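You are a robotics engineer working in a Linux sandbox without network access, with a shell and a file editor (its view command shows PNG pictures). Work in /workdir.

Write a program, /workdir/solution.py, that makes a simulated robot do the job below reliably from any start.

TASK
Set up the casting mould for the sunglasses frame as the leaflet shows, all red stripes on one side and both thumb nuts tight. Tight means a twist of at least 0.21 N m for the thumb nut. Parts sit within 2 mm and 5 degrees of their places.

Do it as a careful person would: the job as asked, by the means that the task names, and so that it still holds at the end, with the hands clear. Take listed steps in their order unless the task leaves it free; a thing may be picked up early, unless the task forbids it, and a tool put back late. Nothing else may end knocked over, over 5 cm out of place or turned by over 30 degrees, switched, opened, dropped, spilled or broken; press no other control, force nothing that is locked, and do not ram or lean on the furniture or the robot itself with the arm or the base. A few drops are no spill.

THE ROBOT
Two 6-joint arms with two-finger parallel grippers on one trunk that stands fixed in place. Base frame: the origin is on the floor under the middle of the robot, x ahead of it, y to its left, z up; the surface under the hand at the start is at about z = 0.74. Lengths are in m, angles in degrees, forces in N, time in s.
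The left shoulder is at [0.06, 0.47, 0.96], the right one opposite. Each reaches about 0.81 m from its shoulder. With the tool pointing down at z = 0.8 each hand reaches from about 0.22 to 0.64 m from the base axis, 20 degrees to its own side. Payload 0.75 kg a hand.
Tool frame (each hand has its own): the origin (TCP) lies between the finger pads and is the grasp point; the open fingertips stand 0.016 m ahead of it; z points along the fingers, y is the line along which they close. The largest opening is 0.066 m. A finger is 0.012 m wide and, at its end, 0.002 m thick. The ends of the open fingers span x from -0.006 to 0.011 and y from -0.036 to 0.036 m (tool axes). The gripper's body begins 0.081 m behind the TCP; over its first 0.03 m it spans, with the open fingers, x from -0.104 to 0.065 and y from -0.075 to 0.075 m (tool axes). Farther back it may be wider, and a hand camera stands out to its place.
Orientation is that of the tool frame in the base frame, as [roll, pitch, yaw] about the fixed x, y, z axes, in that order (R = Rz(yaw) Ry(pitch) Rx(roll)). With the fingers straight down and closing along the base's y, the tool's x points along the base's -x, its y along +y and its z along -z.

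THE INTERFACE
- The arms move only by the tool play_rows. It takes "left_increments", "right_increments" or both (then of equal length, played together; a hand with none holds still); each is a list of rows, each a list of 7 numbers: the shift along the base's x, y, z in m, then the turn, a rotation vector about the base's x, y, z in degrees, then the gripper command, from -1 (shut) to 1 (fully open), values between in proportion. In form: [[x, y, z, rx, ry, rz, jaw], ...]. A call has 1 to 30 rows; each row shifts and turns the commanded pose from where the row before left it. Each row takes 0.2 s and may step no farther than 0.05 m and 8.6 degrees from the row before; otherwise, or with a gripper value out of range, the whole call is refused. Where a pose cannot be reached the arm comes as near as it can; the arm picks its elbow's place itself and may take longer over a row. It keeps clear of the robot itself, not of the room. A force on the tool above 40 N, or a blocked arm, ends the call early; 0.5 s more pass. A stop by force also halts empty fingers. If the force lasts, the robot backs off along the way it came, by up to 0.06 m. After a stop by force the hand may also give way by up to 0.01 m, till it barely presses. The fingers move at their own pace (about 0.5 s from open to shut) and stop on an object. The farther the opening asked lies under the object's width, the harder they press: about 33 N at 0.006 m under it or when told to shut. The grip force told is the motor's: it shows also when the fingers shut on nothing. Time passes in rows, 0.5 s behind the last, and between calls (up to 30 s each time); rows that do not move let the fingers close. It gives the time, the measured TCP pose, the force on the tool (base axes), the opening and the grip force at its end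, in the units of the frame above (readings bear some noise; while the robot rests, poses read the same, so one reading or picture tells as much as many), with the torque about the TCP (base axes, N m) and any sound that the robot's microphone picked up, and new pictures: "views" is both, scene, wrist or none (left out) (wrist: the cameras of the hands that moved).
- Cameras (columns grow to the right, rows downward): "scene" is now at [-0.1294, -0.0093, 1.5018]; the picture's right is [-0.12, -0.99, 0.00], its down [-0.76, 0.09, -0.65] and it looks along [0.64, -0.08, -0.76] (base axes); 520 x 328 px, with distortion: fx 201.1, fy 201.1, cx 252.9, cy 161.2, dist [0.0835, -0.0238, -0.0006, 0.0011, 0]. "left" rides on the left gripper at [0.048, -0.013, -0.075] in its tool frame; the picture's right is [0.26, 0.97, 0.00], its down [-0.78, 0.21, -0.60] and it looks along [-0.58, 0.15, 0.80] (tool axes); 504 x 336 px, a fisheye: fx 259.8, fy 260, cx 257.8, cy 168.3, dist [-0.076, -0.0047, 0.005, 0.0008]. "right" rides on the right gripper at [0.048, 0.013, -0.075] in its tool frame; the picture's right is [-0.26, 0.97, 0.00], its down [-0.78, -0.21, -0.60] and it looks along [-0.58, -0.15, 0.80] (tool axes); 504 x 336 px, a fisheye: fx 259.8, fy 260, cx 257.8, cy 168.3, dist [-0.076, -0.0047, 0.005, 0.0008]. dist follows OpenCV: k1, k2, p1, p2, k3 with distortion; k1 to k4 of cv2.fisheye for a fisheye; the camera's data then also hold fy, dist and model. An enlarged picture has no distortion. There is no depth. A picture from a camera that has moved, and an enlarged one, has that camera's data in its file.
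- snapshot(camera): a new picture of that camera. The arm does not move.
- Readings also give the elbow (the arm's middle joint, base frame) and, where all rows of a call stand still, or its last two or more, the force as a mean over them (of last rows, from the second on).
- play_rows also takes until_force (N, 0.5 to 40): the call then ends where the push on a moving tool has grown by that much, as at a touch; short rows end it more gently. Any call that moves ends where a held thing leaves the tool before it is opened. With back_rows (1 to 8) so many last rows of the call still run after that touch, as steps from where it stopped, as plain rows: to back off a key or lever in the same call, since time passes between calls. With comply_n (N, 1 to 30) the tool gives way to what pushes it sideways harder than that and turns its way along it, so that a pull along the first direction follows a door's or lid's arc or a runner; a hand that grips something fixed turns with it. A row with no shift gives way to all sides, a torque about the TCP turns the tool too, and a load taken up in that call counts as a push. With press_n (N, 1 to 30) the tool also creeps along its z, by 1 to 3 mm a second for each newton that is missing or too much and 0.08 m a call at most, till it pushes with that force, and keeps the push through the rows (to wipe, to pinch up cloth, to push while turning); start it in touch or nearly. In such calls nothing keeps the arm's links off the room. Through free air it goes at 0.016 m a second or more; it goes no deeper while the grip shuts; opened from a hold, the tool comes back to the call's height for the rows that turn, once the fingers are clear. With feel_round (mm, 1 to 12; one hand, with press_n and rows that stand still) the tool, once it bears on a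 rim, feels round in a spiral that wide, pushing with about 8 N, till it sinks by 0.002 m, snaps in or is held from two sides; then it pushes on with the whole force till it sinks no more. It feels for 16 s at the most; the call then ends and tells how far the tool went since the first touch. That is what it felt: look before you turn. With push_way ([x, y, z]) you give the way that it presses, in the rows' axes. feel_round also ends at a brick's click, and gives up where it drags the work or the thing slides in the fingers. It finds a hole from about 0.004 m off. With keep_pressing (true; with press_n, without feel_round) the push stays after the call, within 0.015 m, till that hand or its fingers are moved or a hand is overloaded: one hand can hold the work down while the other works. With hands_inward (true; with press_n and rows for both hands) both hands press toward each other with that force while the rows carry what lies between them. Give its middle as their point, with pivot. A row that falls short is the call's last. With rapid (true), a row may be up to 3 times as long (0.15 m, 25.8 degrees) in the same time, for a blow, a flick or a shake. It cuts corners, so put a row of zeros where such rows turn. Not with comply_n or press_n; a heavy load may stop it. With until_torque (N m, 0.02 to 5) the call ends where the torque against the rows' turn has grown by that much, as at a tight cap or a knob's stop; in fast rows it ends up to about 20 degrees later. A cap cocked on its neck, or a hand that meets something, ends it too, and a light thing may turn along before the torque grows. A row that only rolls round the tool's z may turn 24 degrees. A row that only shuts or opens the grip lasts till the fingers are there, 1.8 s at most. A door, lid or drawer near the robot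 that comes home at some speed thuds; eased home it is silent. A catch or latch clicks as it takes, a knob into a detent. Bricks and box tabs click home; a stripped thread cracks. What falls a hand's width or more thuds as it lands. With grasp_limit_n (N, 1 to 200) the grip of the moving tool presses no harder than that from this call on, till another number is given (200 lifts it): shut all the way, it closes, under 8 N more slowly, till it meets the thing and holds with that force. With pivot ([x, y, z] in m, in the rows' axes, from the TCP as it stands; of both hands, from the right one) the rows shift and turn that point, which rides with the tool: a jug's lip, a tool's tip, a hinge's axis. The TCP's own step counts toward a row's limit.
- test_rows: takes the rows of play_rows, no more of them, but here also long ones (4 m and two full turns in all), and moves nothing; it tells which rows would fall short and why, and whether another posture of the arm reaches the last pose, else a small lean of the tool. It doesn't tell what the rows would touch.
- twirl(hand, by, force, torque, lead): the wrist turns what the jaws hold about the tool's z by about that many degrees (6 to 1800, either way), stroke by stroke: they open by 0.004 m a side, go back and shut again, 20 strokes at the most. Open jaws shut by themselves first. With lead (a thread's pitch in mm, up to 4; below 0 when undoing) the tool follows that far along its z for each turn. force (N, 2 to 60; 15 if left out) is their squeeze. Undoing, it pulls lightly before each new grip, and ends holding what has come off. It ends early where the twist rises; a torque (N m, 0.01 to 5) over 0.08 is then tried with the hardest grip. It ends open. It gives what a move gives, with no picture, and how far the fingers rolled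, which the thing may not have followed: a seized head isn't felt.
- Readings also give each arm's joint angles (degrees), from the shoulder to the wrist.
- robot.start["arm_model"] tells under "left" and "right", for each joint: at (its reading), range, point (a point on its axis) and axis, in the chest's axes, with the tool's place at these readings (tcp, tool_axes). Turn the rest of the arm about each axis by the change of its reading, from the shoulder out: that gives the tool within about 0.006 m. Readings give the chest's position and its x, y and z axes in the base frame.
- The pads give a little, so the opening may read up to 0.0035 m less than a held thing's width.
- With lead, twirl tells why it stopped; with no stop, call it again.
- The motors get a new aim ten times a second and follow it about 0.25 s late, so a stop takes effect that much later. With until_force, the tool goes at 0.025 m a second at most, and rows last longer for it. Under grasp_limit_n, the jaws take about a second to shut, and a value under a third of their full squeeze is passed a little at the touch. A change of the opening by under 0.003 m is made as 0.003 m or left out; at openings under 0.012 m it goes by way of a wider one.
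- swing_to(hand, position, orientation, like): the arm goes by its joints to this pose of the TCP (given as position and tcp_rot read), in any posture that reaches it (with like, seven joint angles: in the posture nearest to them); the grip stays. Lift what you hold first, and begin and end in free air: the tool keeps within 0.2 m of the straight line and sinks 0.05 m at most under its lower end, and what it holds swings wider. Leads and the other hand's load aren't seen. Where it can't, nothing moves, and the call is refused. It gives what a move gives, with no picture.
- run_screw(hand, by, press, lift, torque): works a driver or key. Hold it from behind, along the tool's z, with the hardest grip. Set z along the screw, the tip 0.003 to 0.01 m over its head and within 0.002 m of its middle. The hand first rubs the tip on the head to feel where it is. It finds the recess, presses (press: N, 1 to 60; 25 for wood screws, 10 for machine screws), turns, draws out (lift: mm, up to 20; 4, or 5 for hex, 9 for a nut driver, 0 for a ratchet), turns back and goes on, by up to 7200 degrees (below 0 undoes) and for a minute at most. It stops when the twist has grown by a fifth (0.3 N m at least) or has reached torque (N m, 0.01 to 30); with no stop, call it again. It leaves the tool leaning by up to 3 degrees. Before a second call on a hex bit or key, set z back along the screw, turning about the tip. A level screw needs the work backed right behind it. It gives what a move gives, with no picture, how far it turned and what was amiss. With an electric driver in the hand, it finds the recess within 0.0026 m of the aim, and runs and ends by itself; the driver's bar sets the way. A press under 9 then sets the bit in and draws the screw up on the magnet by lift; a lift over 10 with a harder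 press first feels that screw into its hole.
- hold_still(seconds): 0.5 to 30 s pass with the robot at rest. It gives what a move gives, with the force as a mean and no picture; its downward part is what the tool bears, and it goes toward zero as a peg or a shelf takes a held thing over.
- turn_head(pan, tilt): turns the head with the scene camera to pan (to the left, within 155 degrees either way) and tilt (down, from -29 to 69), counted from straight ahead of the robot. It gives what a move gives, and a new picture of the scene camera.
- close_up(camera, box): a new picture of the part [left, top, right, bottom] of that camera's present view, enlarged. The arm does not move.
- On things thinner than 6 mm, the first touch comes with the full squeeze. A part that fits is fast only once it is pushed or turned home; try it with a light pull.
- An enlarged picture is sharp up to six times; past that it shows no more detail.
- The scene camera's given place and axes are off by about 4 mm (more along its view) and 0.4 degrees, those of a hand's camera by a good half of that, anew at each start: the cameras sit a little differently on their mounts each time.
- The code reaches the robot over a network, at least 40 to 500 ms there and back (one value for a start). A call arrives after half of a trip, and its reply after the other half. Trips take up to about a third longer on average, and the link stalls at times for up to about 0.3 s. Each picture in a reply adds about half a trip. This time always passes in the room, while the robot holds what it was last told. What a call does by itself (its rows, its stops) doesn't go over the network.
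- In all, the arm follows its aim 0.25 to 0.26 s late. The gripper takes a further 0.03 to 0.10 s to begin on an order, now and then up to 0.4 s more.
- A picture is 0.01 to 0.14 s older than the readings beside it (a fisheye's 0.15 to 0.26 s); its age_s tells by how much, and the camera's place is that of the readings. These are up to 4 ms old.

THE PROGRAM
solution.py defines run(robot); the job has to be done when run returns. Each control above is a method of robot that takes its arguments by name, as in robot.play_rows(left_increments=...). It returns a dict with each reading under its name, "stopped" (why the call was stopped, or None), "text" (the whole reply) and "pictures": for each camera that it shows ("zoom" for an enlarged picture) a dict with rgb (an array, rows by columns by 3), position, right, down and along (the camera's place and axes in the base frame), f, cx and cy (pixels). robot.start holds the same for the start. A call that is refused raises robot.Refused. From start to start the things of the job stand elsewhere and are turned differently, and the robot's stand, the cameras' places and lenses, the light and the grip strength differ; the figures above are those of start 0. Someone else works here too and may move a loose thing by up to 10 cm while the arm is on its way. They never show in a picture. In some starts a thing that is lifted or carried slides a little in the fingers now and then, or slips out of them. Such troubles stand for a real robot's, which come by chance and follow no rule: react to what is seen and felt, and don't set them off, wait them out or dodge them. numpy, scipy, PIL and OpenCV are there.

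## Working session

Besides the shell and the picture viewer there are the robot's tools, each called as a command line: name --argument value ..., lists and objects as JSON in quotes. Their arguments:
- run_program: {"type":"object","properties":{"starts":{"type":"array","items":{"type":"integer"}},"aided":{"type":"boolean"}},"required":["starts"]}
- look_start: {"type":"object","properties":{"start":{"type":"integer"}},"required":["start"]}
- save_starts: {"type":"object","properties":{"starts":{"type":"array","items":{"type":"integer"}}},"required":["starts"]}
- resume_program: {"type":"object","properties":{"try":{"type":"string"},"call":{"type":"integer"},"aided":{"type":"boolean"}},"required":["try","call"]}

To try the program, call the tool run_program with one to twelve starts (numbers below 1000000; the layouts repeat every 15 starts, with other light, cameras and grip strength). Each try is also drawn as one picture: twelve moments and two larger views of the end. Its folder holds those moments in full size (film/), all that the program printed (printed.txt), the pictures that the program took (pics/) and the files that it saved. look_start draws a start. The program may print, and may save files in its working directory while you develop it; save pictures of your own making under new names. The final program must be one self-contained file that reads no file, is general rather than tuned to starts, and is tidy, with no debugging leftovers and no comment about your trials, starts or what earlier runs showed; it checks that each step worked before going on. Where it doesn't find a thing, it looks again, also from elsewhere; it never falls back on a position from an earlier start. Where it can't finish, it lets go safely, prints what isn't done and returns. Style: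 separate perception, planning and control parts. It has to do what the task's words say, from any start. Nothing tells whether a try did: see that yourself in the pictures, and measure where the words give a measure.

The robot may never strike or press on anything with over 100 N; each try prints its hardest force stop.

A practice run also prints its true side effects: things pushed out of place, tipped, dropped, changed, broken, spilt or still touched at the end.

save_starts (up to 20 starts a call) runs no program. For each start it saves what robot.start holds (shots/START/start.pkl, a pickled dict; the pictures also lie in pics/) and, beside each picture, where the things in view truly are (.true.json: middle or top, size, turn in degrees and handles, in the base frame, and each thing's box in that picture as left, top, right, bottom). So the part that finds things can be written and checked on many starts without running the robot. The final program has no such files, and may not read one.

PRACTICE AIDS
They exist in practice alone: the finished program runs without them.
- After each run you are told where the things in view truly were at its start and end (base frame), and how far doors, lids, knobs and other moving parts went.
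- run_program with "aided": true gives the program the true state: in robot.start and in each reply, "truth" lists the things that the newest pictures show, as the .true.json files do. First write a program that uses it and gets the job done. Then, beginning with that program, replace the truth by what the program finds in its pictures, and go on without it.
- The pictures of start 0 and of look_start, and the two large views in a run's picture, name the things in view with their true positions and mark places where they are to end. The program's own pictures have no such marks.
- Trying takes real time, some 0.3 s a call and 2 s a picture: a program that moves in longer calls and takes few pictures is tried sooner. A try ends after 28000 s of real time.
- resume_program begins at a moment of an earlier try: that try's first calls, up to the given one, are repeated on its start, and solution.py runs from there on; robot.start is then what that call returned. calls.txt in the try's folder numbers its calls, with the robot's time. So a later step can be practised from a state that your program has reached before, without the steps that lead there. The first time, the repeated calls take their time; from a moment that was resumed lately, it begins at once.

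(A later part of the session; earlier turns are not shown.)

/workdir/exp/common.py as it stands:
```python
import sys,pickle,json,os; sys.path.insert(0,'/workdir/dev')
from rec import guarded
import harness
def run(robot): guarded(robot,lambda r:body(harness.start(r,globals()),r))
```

```bash
cd /workdir; ls; wc -l src/*.py; cat build.py
```

```text
build.py
dev
exp
mont.py
pics
runs
shots
solution.py
src
start0
v
   232 src/a_base.py
   129 src/b_solid.py
   194 src/c_parts.py
   308 src/d_vision.py
   204 src/e_survey.py
   302 src/f_plan.py
   156 src/g_control.py
   193 src/h_place.py
   288 src/i_job.py
   274 src/j_job.py
  2280 total
import glob,sys
src=''.join(open(f).read() for f in sorted(glob.glob('/workdir/src/[a-z]_*.py')))
open('/workdir/dev/lib.py','w').write(src)
if len(sys.argv)>1:
    open('/workdir/solution.py','w').write(src+('' if sys.argv[1]=='final' else '\n\n'+open('/workdir/exp/common.py').read()+open(sys.argv[1]).read()))
```

```bash
cd /workdir; cat src/j_job.py
```

```text
class Job(Handling):
    """The steps of the leaflet, and what to do when one of them fails."""

    NEAR, TRIES = 0.40, 12
    is_upset = False

    def in_the_way(self, swept):
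        bodies = [(each.solid, raised(each.pose, 1)) for each in swept]
        return [thing for thing in self.loose if clearance([(thing.solid, raised(thing.pose, 1))], bodies, 4 * MM) < 4 * MM]

    def put_aside(self, thing, keep_free=()):
        for action in (self.take, None)[bool(self.load):]:
            move = self.plan(thing, None, keep_free=keep_free)
            if move is None:
                raise Trouble("the %s cannot be put aside" % thing.kind.name)
            self.report("aside", thing, move)
            action(thing, move) if action else self.put_down(move.end)

    def pull_near(self):
        """Draws the bolster towards the robot, so that the hands can work on it nearly upright."""
        start = self.bolster.pose
        edge = self.table.places[self.table.top & (np.abs(self.table.places[..., 1] - start[1, 3]) < 0.13), 0].min()
        goal = flat_frame(max(self.NEAR, edge + 0.07), start[1, 3], TABLE, np.sign(yaw_of(start)) * np.pi / 2)
        if start[0, 3] < goal[0, 3] + 0.025:
            return
        lane = [Thing(self.bolster.solid, pose) for pose in [start, *between(start, goal, 0.04)]]
        for thing in [self.load.thing] if self.load else self.in_the_way(lane):
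            self.put_aside(thing, lane)
        holds = [self.reach_stud(arm, [each.pose for each in lane]) for arm in range(2)]
        for hand, _, _ in holds:
            hand.set_jaw(0, rest=4)
        for pose in between(self.bolster.pose, goal, 12 * MM):
            for hand, hold, _ in holds:
                hand.glide(pose @ hold, 3 * MM, free=False)
        right, left = (apply(hand.pose, point) for hand, _, point in holds)
        self.bolster.pose = flat_frame(*(right + left)[:2] / 2, TABLE, np.arctan2(*((left - right) * goal[1, 0])[1::-1]))
        for hand, _, _ in holds:
            hand.ease()
        for hand, _, _ in holds:
            self.withdraw(hand)
        self.sight_mould([self.cameras.wide("right")], self.bolster.middle)
        self.report("pulled", None, self.bolster.pose[:2, 3] / MM, yaw_of(self.bolster.pose) / DEG)

    def reach_stud(self, arm, lane):
        """Sets the open fingers of one hand round the stud on its side, so that they can follow it along the lane.

        Gives the hand, its pose in the bolster's frame, and the point that pinches.
        """
        hand, grips, start = self.hands[SIDES[arm]], grips_of(STUD_FOOT), lane[0]
        foot = frame(None, np.array([STUD * (2 * arm - 1) * np.sign(start[1, 0]), 0, 14]) * MM)
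        passing = [body for pose in lane for body in carried(start @ inverse(pose), self.obstacles(self.bolster))]
        first, *later = (Station([self.models[side] for side in SIDES], STUD_FOOT, grips, pose @ foot,
                                 passing + [self.bolster.body]) for pose in lane)
        first.costs += np.mean([station.costs for station in later], axis=0)
        first.costs[1 - arm] = np.inf
        move = first_move([first, first], grips)
        if move is None:
            raise Trouble("the %s hand does not reach the bolster" % hand.side)
        self.report("stud", None, move)
        hand.jaw, goal = 36 * MM, move.start @ move.grip.pose
        hold = inverse(start) @ goal
        self.travel(hand, shifted(goal, 65 * MM * way_in(goal)), rest=4)
        self.sight_mould([self.cameras.wide(hand.side)], move.start[:3, 3])
        hand.jaw = move.grip.opening(5 * MM)
        if not self.reach(hand, self.bolster.pose @ hold, move.grip.point):
            raise Trouble("the %s hand does not get round the stud" % hand.side)
        return hand, hold, move.grip.point

    def review(self):
        """Looks over the small parts that stand free on the mould, which a hand may have brushed since they went in."""
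        exposed = list(itertools.takewhile(lambda thing: thing.kind not in (None, CAVITY, COVER, BAR, NUT), self.mould[::-1]))
        for hand in self.hands.values():
            things = [thing for thing in exposed if (thing.middle[1] > self.bolster.middle[1] + 0.01) == (hand.side == "left")]
            if things:
                self.park(self.other(hand))
                next(self.look_round(hand, [np.mean([thing.middle for thing in things], axis=0)], 0.15), None)
                self.inspect(hand, things)

    def off_place(self, thing, step):
        return np.abs(thing.middle - apply(self.seat(step), thing.solid.middle))

    def fetch(self, step):
        """Takes the best part for a step, or clears away what hinders that."""
        kind, seat = step[0], self.seat(step)
        if kind.large:
            self.review()
        if self.missing(kind):
            self.search_plate(kind) if kind.large else self.search(kind, *[self.last_seen[kind]] if kind in self.last_seen else [])
        parts = [thing for thing in self.loose if thing.kind is kind]
        if not parts:
            raise Trouble("no %s is to be seen" % kind.name)
        swept = [Thing(kind.solid, raised(seat, height)) for height in np.linspace(0, kind.entry + 10 * MM, 4)]
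        hindering = [thing for thing in self.in_the_way(swept) if thing.kind is not kind]
        if hindering:
            return self.put_aside(hindering[0], swept)
        parts = self.in_the_way(swept) or parts
        options = [(move, thing) for thing in parts if (move := self.plan(thing, seat))]
        if options:
            move, thing = min(options, key=lambda option: option[0].cost)
            self.report("plan", thing, move)
            in_place = self.off_place(thing, step).max() < 3 * MM and abs(thing.pose[2, 2]) > 0.96
            return self.set_upright(thing, move, step) if in_place and not kind.large else self.take(thing, move)
        for thing, neighbour in itertools.product(parts, self.loose):
            near = np.linalg.norm(thing.middle - neighbour.middle) < 0.08 + neighbour.solid.radius
            if near and neighbour is not thing and self.plan(thing, seat, [neighbour]) and self.plan(neighbour, None):
                return self.put_aside(neighbour)
        raise Trouble("no hand can bring the %s to its place" % kind.name)

    def deliver(self, step):
        """Brings the load to its place, or to where it can be taken anew."""
        thing = self.load.thing
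        move = self.plan(thing, self.seat(step)) if thing.kind is step[0] and self.load.failures < 3 else None
        self.report("replan", thing, move)
        if move is None:
            self.put_aside(thing)
        elif move.final:
            self.insert(step, inverse(self.seat(step)) @ move.end)
        else:
            self.put_down(move.end)

    def sight_nut(self, hand, nut):
        """Sees how far down its stud a nut is. Gives its pose as this hand sees it."""
        pictures, seat = self.look_at(hand, nut, nut.pose), self.seat(nut.step)[2, 3]
        seen = self.sight_mould(pictures, nut.middle, nut)[0]
        match = fit(pictures, carried(seen, [nut.body]), seen @ nut.pose, FLAT * [0.3, 0.3, 3, 1, 1, 1], carried(seen, self.obstacles(nut)))
        if match.support < 0.5:
            raise Trouble("the thumb nut is not to be seen on its stud")
        height = np.clip((match.motion @ nut.pose)[2, 3] - seat, 0, THREAD)
        nut.pose, nut.snug = raised(self.seat(nut.step), height), nut.snug and height < 1.5 * MM
        self.report("nut", nut, height / MM, self.bolster.pose[:2, 3] / MM, yaw_of(self.bolster.pose) / DEG, match)
        return seen @ nut.pose

    def grip_nut(self, hand):
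        hand.set_jaw(0, rest=4)
        if abs(hand.width - 25.5 * MM) > 3 * MM:
            raise Trouble("the fingers missed the thumb nut")

    def tighten(self, nut):
        """Turns a nut on: by a long stroke of the fingertips until it meets its seat, after that by short ones.

        For these the fingers go down astride the bar. Their broad part holds more twist, and the mould cannot swing away.
        """
        nut.pose = raised(self.seat(nut.step), nut.pose[2, 3] - self.seat(nut.step)[2, 3])
        side, holds = turning_stroke([self.models[side] for side in SIDES], nut.pose, self.obstacles(nut))
        hand, was_snug = self.hands[side], nut.snug
        if was_snug:
            holds = raised(holds[np.abs(holds[2:-2, 1, 1]).argmax():][:5], -8.5 * MM)
        self.report("stroke", nut, side, len(holds), np.arccos(-holds[0][2, 2]) / DEG)
        self.park(self.other(hand))
        hand.jaw = 42 * MM
        self.travel(hand, raised(nut.pose @ holds[0], (44 if was_snug else 36) * MM), rest=4)
        holds = self.sight_nut(hand, nut) @ holds
        if nut.snug == was_snug:
            if not self.reach(hand, holds[0], PINCH):
                raise Trouble("the fingers do not get round the thumb nut")
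            self.wrench(hand, nut, holds) if nut.snug else self.spin(hand, nut, holds)
            self.withdraw(hand)

    def spin(self, hand, nut, holds):
        self.grip_nut(hand)
        path = hand.model.joints_for(holds)
        nut.snug, nut.proofs = bool(hand.follow(path[1:] - path[0] + hand.q, 1, False, until_torque=0.12)), 0
        self.report("turned", nut, nut.snug, hand.torque[2], hand.width, hand.q[5] / DEG)
        hand.ease()

    def wrench(self, hand, nut, holds):
        """Short strokes, until the twist has been well over what is asked in several of them."""
        for _ in range(4):
            try:
                self.grip_nut(hand)
                stroke = hand.pose @ inverse(holds[0]) @ holds
                twists = [hand.roll(goal, PINCH) for goal in stroke[1:]]
                self.report("wrench", nut, twists, hand.width, hand.error(holds[-1], PINCH), hand.force)
                hand.ease()
            finally:
                hand.set_jaw(42 * MM, rest=3)
            nut.proofs += np.interp(max(twists), [TIGHT, 2 * TIGHT], [0, 1])
            nut.snug, nut.done = max(twists) > 0.6 * TIGHT, nut.proofs > 2.2
            if nut.done:
                return
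            hand.roll(stroke[0], PINCH)

    def placed(self, step):
        return next((thing for thing in self.mould if thing.step == step), None)

    def advance(self, step):
        """One action towards a step of the leaflet."""
        if self.load:
            self.deliver(step)
        elif self.placed(step):
            self.tighten(self.placed(step))
        else:
            self.fetch(step)

    def recover(self):
        """Gets the hands free after a mishap, and notes what has been dropped or moved."""
        dropped = self.load if self.load and not self.load.is_held else None
        if dropped:
            dropped.thing.pose, self.load = dropped.pose, None
            self.loose.remove(dropped.thing)
            self.last_seen[dropped.thing.kind] = dropped.thing.middle
        elif self.load:
            self.load.failures += 1
        for hand in self.hands.values():
            hand.model.shunned += (hand.pose,)
            hand.ease()
            if self.passage(hand).room(hand.q) < 12 * MM:
                self.lift() if self.load and self.load.hand is hand else self.withdraw(hand)
        if self.mould_is_lost:
            self.search_mould()
        self.is_upset = self.mould_is_lost = False
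        step = self.steps_left()[0] if dropped else None
        if dropped and dropped.thing.kind is step[0] and self.off_place(dropped.thing, step)[:2].max() < 6 * MM:
            self.loose.append(dropped.thing)
            self.confirm(dropped.hand, dropped.thing, step, self.turn_at(step, dropped.thing))

    def attempt(self, action, *arguments, times=1):
        """Tries an action; tells what went wrong the last time, if it never worked."""
        for _ in range(times):
            try:
                if self.is_upset:
                    self.recover()
                action(*arguments)
                return None
            except Exception as trouble:
                self.report("TROUBLE", None, trouble)
                self.is_upset, mishap = True, trouble
        return mishap

    def steps_left(self):
        return [step for step in LEAFLET if not any(thing.step == step and thing.done for thing in self.mould)]

    def prepare(self):
        if trouble := self.attempt(self.survey, times=3):
            raise Trouble(trouble)
        self.report("found", None, *["%s%s%.1f" % (t.kind.name[:5], (t.middle / MM).round(0).astype(int), t.pose[2, 2]) for t in self.loose])
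        self.attempt(self.pull_near, times=5)

    def assemble(self):
        """Works through the leaflet. Only a nut that cannot be proved tight does not hold up the steps after it."""
        tries = dict.fromkeys(LEAFLET, 0)
        while steps := [step for step in self.steps_left() if tries[step] <= self.TRIES or not self.placed(step)]:
            if tries[steps[0]] > self.TRIES:
                raise Trouble("the %s does not get to its place" % steps[0][0].name)
            self.report("step" if not self.load else "carry", None, LEAFLET.index(steps[0]), steps[0][0].name)
            tries[steps[0]] += 1 if self.attempt(self.advance, steps[0]) else 0.25
            if self.placed(LEAFLET[-1]):
                self.attempt(self.review)

    def clear_hands(self):
        """Sets down what is still held, if need be right below, and takes the hands away."""
        if self.load and self.attempt(self.put_aside, self.load.thing) and self.load:
            hand = self.load.hand
            passage = self.passage(hand)
            below = (raised(hand.pose, -depth) for depth in np.arange(0, 1, 2 * MM))
            hand.glide(next(pose for pose in below if passage.room(hand.model.joints_for(pose)) < 2 * MM), 3 * MM, free=False)
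            self.let_go(self.load.pose)
        for hand in self.hands.values():
            self.park(hand)


def run(robot):
    job = Job(robot)
    try:
        job.prepare()
        job.assemble()
    except Trouble as trouble:
        print("Stopped: %s." % trouble)
    if job.attempt(job.clear_hands, times=3):
        print("The hands could not be taken clear.")
    for kind, x, y, _ in job.steps_left():
        print("Not done: the %s at (%d, %d) mm on the bolster plate." % (kind.name, x, y))
```

```bash
cd /workdir; cat src/g_control.py src/h_place.py
```

```text
# ======================================================================================
# Control
# ======================================================================================

class Hand:
    """Moves one arm to true poses, making up for the sag and friction of its joints.

    A joint sticks until its aim leads it by a certain play, which grows with the load that it bears.
    """

    SAG = np.array([0, 0.18, 0.1, 0.3, 0.3, 0]) * DEG
    PLAY = np.array([0.12, 0.55, 0.36, 0.1, 0.11, 0.15]) * DEG
    PLAY_BY_LOAD = np.array([0, 0.065, 0, 0, 0, 0]) * DEG
    IDLE_LEAD = np.array([0.7, 0.75, 0, 0.7, 0.7, 0.7])

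    def __init__(self, robot, model):
        self.robot, self.model, self.side = robot, model, model.side
        self.jaw = OPEN
        self.read(robot.start)
        self.command = raised(model.forward(self.q), 7 * MM)

    @property
    def pose(self):
        return self.model.true_pose(self.q)

    def read(self, reply):
        axes = Rotation.from_euler("xyz", reply[self.side + "_tcp_rot"], degrees=True).as_matrix()
        self.q = self.model.backward(frame(axes, reply[self.side + "_position"]))
        self.width = reply[self.side + "_width"]
        self.force = np.array(reply[self.side + "_contact_force"])
        self.torque = np.array(reply[self.side + "_ft_torque"])

    def band(self, q):
        """The aim at which the joints rest here without friction, and their play to either side of it."""
        load = self.model.load(q)
        return q - self.SAG * load, self.PLAY + self.PLAY_BY_LOAD * np.abs(load)

    def play(self, commands, rest=0, **options):
        """Runs through commanded poses, a row each, and tells why it was stopped, if it was."""
        rows, jaw = [], 2 * self.jaw / OPEN - 1
        for command in commands:
            shift = command[:3, 3] - self.command[:3, 3]
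            turn = rotation_vector(command[:3, :3] @ self.command[:3, :3].T) / DEG
            parts = int(max(np.linalg.norm(shift) / 0.049, np.linalg.norm(turn) / 8.5)) + 1
            rows += [[*(shift / parts), *(turn / parts), jaw]] * parts
            self.command = command
        rows += [[0.0] * 6 + [jaw]] * rest
        for first in range(0, len(rows), 30):
            reply = self.robot.play_rows(**{self.side + "_increments": rows[first:first + 30]}, **options)
            self.read(reply)
            if reply["stopped"] or "out of reach" in reply["text"]:
                self.command = self.model.forward(self.q)
                if not (reply["stopped"] and "until_torque" in options):
                    raise Trouble("the %s arm was stopped: %s" % (self.side, reply["stopped"] or "out of reach"))
                return reply["stopped"]
        return None

    def follow(self, path, rest=0, free=True, **options):
        """Runs through joint angles, a row each. Where a joint turns back, its play is taken up first."""
        start = last = self.q
        middle, play = self.band(last)
        lead = (self.model.backward(self.command) - middle) / play
        gentle = np.abs(np.diff([start, *path], axis=0)).max() < 2 * DEG
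        travels, aims = np.ptp([start, *path], axis=0) > 0.03 * DEG, []
        idle = self.IDLE_LEAD + np.eye(6)[ELBOW] * (0 if free else 9)
        for q in path:
            wanted = np.where(travels & (np.abs(q - last) > 0.002 * DEG), np.sign(q - last), np.clip(lead, -idle, idle))
            if gentle and (np.abs(wanted - lead) * play).max() > 0.5 * DEG:
                aims += [middle + play * (lead + (wanted - lead) * share) for share in (0.55, 0.9)]
            last, lead = q, wanted
            middle, play = self.band(q)
            aims.append(middle + play * lead)
        stopped = self.play([self.model.forward(aim) for aim in aims], rest, **options)
        if free and not stopped:
            self.learn(aims[-1], lead, self.q - start)
        return stopped

    def learn(self, aim, lead, moved):
        """Corrects the belief about the commanded pose by where the joints came to rest in free air."""
        middle, play = self.band(self.q)
        slid = (moved * lead >= 0) & (np.abs(moved) > np.where(np.abs(lead) == 1, 0.04, 0.12) * DEG)
        aim = np.where(slid, (aim + middle + play * np.sign(moved)) / 2, np.clip(aim, middle - play, middle + play))
        self.command = self.model.forward(aim)

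    def sweep(self, *goals, rest=0):
        """Goes by the joints through these joint angles."""
        path = [self.q]
        for goal in goals:
            ends = [self.model.forward(q)[:3, 3] for q in (path[-1], goal)]
            count = int(max(np.abs(goal - path[-1]).max() / (7 * DEG), np.linalg.norm(ends[1] - ends[0]) / 0.035)) + 2
            shares = np.linspace(0, 1, count + 1)[1:]
            path += list(path[-1] + np.outer((shares + (1 - np.cos(np.pi * shares)) / 2) / 2, goal - path[-1]))
        return self.follow(path[1:], rest)

    def glide(self, goal, step=5 * MM, rest=0, free=True):
        """Goes on a straight line to a true pose."""
        return self.follow(self.model.joints_for(np.array(between(self.pose, goal, step))), rest, free)

    def error(self, goal, point):
        """How far a point that rides with the tool is from where it should be, and how far the tool is turned."""
        return np.r_[apply(self.pose, point) - apply(goal, point), rotation_vector(self.pose[:3, :3] @ goal[:3, :3].T)]

    def poised(self, goal, point, offset):
        """A pose off the goal from which the elbow need not move to get there."""
        return self.model.true_pose(self.model.posture(shifted(goal, offset), point, self.model.joints_for(goal), [ELBOW]))

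    def nudge(self, goal, point, rest=1, free=True):
        """A short, slow move with the elbow still. The shoulder does not turn back for a small error of height.

        Where something holds the point up, the wrist would push it outward; so it aims inward when it may touch.
        """
        error, arm = self.error(goal, point), apply(goal, point) - self.model.shoulder
        if not free:
            goal = shifted(goal, 0.4 * max(error[2], 0) * arm[2] * arm * [1, 1, 0] / (arm[:2] @ arm[:2]))
        target = self.model.posture(goal, point, self.q, [ELBOW, SHOULDER][:1 + (-3 * MM < error[2] < 0.8 * MM)])
        count = int(np.linalg.norm(error[:3]) / (1.5 * MM)) + 1
        return self.follow(np.linspace(self.q, target, count + 1)[1:], rest, free)

    def settle(self, goal, point, tolerance, free=True):
        """Nudges until the point is over its goal."""
        for _ in range(6):
            self.nudge(goal, point, free=free)
            error = self.error(goal, point)
            if np.hypot(*error[:2]) < tolerance and error[2] < 1.5 * MM:
                break

    def bear(self, goals, point, force):
        """Pushes down with this force while the light joints lead the point through the goals, and stops pushing."""
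        points, axes, tool = self.model.chain(self.q)
        push = -force * self.SAG * np.cross(axes, apply(tool, point) - points)[:, 2]
        before, last, aims = self.model.backward(self.command), self.q, []
        for goal in goals:
            q = self.model.posture(goal, point, self.q, [ELBOW, SHOULDER])
            middle, play = self.band(q)
            aim = middle + play * (np.clip((q - last) / (0.03 * DEG), -1, 1) + np.eye(6)[SHOULDER])
            last, aim[ELBOW] = q, before[ELBOW]
            aims.append(aim + push)
        count = int(force / 4) + 3
        aims = [*np.linspace(before, aims[0], count)[1:-1], *aims, aims[-1], *np.linspace(aims[-1], aims[-1] - push, count)[:-1]]
        self.play([self.model.forward(aim) for aim in [*aims, aim]])

    def roll(self, goal, point):
        """Turns to a pose by the wrist alone. Gives the twist that is then read, the joints' friction included."""
        self.follow(np.linspace(self.q, self.model.posture(goal, point, self.q, [0, SHOULDER, ELBOW]), 3)[1:], 0, False)
        return self.torque[2]

    def ease(self):
        """Stops pushing."""
        middle, play = self.band(self.q)
        self.play([self.model.forward(np.clip(self.model.backward(self.command), middle - 0.8 * play, middle + 0.8 * play))], 1)

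    def set_jaw(self, width, rest=1, **options):
        self.jaw = float(np.clip(width, 0, OPEN))
        return self.play([], rest, **options)


# ======================================================================================
# The job
# ======================================================================================

FLAT = np.r_[2 * MM, 2 * MM, 0.5 * MM, 0.3 * DEG, 0.3 * DEG, 1.5 * DEG]
SMALL_KINDS = [BLUE_CORE, YELLOW_CORE, FUNNEL, NOSE_CORE, NUT, INSERT, WASHER, RISER, CORE_PIN, GUIDE_PIN]


def ring(centre, radius, count):
    return [centre + rot_z(2 * np.pi * k / count) @ [0, radius, 0] for k in range(count)]


class Workplace:
    """The robot, what is known of the room, and the looks and free moves that find it out."""

    def __init__(self, robot):
        self.robot = robot
        self.models = {side: ArmModel(side, robot.start) for side in SIDES}
        self.hands = {side: Hand(robot, self.models[side]) for side in SIDES}
        self.calibration = Calibration(self.models)
        self.cameras = Cameras(robot, self.hands, self.calibration)
        self.chance = np.random.default_rng(1)
        self.table = self.bolster = self.load = None
        self.boards, self.uprights, self.loose, self.mould, self.tints = [], [], [], [], {}

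    def report(self, *what):
        pass

    def things(self, *without):
        return [thing for thing in [DECK, *self.boards, *self.uprights, *self.loose, *self.mould] if thing not in without]

    def obstacles(self, *without):
        return [thing.body for thing in self.things(*without)]

    def other(self, hand):
        return self.hands[SIDES[hand.side == SIDES[0]]]

    def other_arm(self, hand):
        other = self.other(hand)
        return arm_bodies(other.model, other.q, other.width)

    def passage(self, hand):
        load = [self.load] if self.load and self.load.hand is hand else []
        return Passage(hand.model, max(hand.jaw, hand.width), [(each.thing.solid, each.held) for each in load],
                       self.obstacles(*(each.thing for each in load)) + self.other_arm(hand))

    def travel(self, hand, pose, rest=0):
        passage = self.passage(hand)
        up, down = passage.rise(hand.pose), passage.rise(pose)
        if up:
            hand.glide(raised(hand.pose, up))
        hand.sweep(*passage.route(hand.q, hand.model.joints_for(raised(pose, down))), rest=0 if down else rest)
        if down:
            hand.glide(pose, rest=rest)

    def park(self, hand):
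        pose = frame(tool_axes(0, 0, 0), (0.25, 0.42 if hand.side == "left" else -0.46, 1.05))
        if np.abs(hand.error(pose, PINCH)).max() > 0.05:
            self.travel(hand, pose)

    def find_furniture(self):
        """Finds the bolster, the boards, the plates, the wall and the leaflet with the head's camera."""
        for tilt in (44, 36, 52):
            self.robot.turn_head(pan=0, tilt=tilt)
            self.table = TableMap(self.cameras.wide("scene"))
            bolsters = self.table.rectangles("grey", 14 * MM, (0.248, 0.09))
            boards = self.table.rectangles("wood", 12 * MM, (0.25, 0.25), 2)
            if bolsters and len(boards) == 2:
                break
        else:
            raise Trouble("the bolster plate and the two boards are not to be seen")
        self.bolster = Thing(bolster_shape(), bolsters[0], colours=["pale"])
        self.mould, self.loose, self.calibration.sightings = [self.bolster], [], []
        self.boards = [Thing(board_shape(), pose) for pose in sorted(boards, key=lambda pose: pose[1, 3])]
        self.uprights = self.table.uprights(self.bolster.pose, self.boards + self.mould)
        for kind in (CAVITY, COVER, BAR):
            for pose in self.table.rectangles(kind.colour, BLOCKS + kind.height, np.ptp(kind.solid.corners, axis=0)[:2]):
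                self.loose.append(Thing(kind.solid, raised(pose, BLOCKS), kind))
        pictures = []
        for thing in self.loose + self.mould + self.boards:
            pictures.append(self.cameras.close("scene", apply(thing.pose, thing.solid.corners)))
            lay_flat(pictures[-1:], thing, self.obstacles(thing), self.table.tint)
        return pictures[-3:]

    def look_round(self, hand, targets, distance=0.19):
        """Shows each target to the hand's camera from a side of its own."""
        for target in targets:
            pose = viewpoint(hand.model, target, distance + self.chance.uniform(0, 0.05), self.obstacles() + self.other_arm(hand), self.chance)
            if pose is not None:
                self.travel(hand, pose, rest=4)
                yield target

    def survey(self):
        """Finds the furniture, the errors of arms and cameras, and the parts."""
        for side in SIDES[::-1]:
            self.park(self.hands[side])
        wide = self.find_furniture()
        fixed, close = self.mould + self.boards, []
        for picture in wide:
            self.calibration.sight(picture, fixed, self.loose, 0.2 * DEG)
        middle, right, left = (thing.pose[:3, 3] + 15 * MM * UP for thing in fixed)
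        tours = {"left": [left + (0, -0.08, 0), left, left + (0.03, -0.06, 0), left + (-0.04, -0.1, 0)]
                 + [middle + (0, y, 0) for y in (0.1, 0.06, 0.02, 0.08)],
                 "right": [middle + (0, y, 0) for y in (-0.12, -0.04, 0.02, -0.08)] + ring(right, 0.15, 11) + ring(right, 0.05, 2)}
        for side, tour in tours.items():
            hand, mounts = self.hands[side], []
            for target in self.look_round(hand, tour):
                wide.append(self.cameras.wide(side))
                mounts.append(self.calibration.find_mount(wide[-1], hand.width))
                hand.model.seen_mount = frame(hand.model.given_mount[:3, :3], np.median(mounts, axis=0))
                self.calibration.sight(wide[-1], fixed, self.loose, (2.5 if len(mounts) < 4 else 1) * DEG)
                self.calibration.solve()
                if side == "right":
                    close.append(self.cameras.close(side, target, border=140))
            self.tints[side] = table_tint([picture for picture in wide if picture.camera == side], self.table)
            self.park(hand)
        self.calibration.sightings = []
        for picture in wide:
            self.calibration.sight(picture, fixed, self.loose, 0.2 * DEG)
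        self.calibration.solve()
        for plate in self.loose:
            views = [picture for picture in wide if picture.camera == "left"][:4]
            plate.pose = fit(views, [plate.body], plate.pose, FLAT * [5, 5, 1, 1, 1, 1], self.obstacles(plate)).motion @ plate.pose
        close = [self.cameras.picture(picture.camera, picture.data, OPEN) for picture in close]
        pegs = [(peg_shape(), self.boards[0].pose @ frame(rot_z(k * np.pi / 2))) for k in range(4)]
        self.boards.append(Thing(*max(pegs, key=lambda body: align(close, [body], body[1], FLAT / 3, (4, 2)).support)))
        self.pick_out(SMALL_KINDS, close + self.overviews(right), right)

    def overviews(self, centre):
        """Enlarged pictures of the table round a place, from the head."""
        self.tints["scene"] = self.table.tint
        return [self.cameras.close("scene", centre + [[0, 0, 0], [x, y, 0], [x, 0, 0], [0, y, 0]], 2)
                for x in (-0.2, 0.2) for y in (-0.2, 0.2)]

    def missing(self, kind):
        return sum(step[0] is kind for step in LEAFLET) - sum(thing.kind is kind for thing in self.loose + self.mould)

    def pick_out(self, kinds, pictures, centre):
        for kind in kinds:
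            if self.missing(kind):
                volume = Volume(pictures, self.tints, centre[:2] - 0.2, centre[:2] + 0.2, kind.colour, self.things())
                self.loose += pick_out(kind, self.missing(kind), volume, pictures, self.things(), self.chance)

    def search(self, kind, *likely):
        """Looks for a small part, first where it is likely to be and then all over the table."""
        x, y = self.bolster.pose[:2, 3]
        for place in [*likely, *((x + dx, y + dy) for dy in (0, -0.28, -0.45, 0.28) for dx in (-0.12, 0.08))]:
            if self.missing(kind):
                centre = np.r_[place[:2], TABLE + 15 * MM]
                hand = self.hands["left" if centre[1] > 0.03 else "right"]
                self.park(self.other(hand))
                hand.jaw = OPEN
                pictures = [self.cameras.close(hand.side, target, border=140)
                            for target in self.look_round(hand, [centre] + ring(centre, 0.07, 6))]
                self.pick_out([kind] + [other for other in SMALL_KINDS if other is not kind], pictures, centre)

    def search_plate(self, kind):
        """Looks for a plate from the head, and then from several sides with the nearer hand."""
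        for hand in self.hands.values():
            self.park(hand)
        table = TableMap(self.cameras.wide("scene"))
        for pose in table.rectangles(kind.colour, BOARD + kind.height, np.ptp(kind.solid.corners, axis=0)[:2], 3):
            plate = Thing(kind.solid, raised(pose, BOARD), kind)
            if self.missing(kind) and np.linalg.norm((plate.middle - self.bolster.middle)[:2]) > 0.06:
                pictures = [self.cameras.close("scene", apply(plate.pose, kind.solid.corners), 12)]
                lay_flat(pictures, plate, self.obstacles(), table.tint)
                hand = self.hands["left" if plate.middle[1] > -0.04 else "right"]
                pictures += [self.cameras.wide(hand.side) for _ in self.look_round(hand, ring(plate.middle, 0.04, 3))]
                match = fit(pictures[::-1], [plate.body], plate.pose, np.repeat([7 * MM, 3 * DEG], 3), self.obstacles())
                plate.pose = match.motion @ plate.pose
                self.loose += [plate] * bool(match.support > 0.55)

    def search_mould(self):
        """Finds the mould again from the head, after it has been pushed or moved."""
        for hand in self.hands.values():
            self.park(hand)
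        table, options = TableMap(self.cameras.wide("scene")), []
        for pose in [self.bolster.pose] + table.rectangles("grey", 14 * MM, (0.248, 0.09), 2):
            pose = pose @ frame(rot_z(np.pi * (pose[:3, 0] @ self.bolster.pose[:3, 0] < 0)))
            motion, picture = pose @ inverse(self.bolster.pose), self.cameras.close("scene", apply(pose, self.bolster.solid.corners), 12)
            match = fit([picture], [(thing.solid, motion @ thing.pose) for thing in self.mould], pose,
                        np.r_[10 * MM, 10 * MM, 0.3 * MM, 0.05 * DEG, 0.05 * DEG, 4 * DEG], self.obstacles(*self.mould))
            options.append((match.support, match.motion @ motion))
        self.move_mould(max(options, key=lambda option: option[0])[1], self.bolster.middle)

    def move_mould(self, motion, point):
        """Notes that the mould has slid on the table as this motion carries the point; gives that slide."""
        slide = flat_frame(*apply(motion, point)[:2], point[2], yaw_of(motion)) @ frame(None, -point)
        for thing in self.mould:
            thing.pose = slide @ thing.pose
        return slide
```

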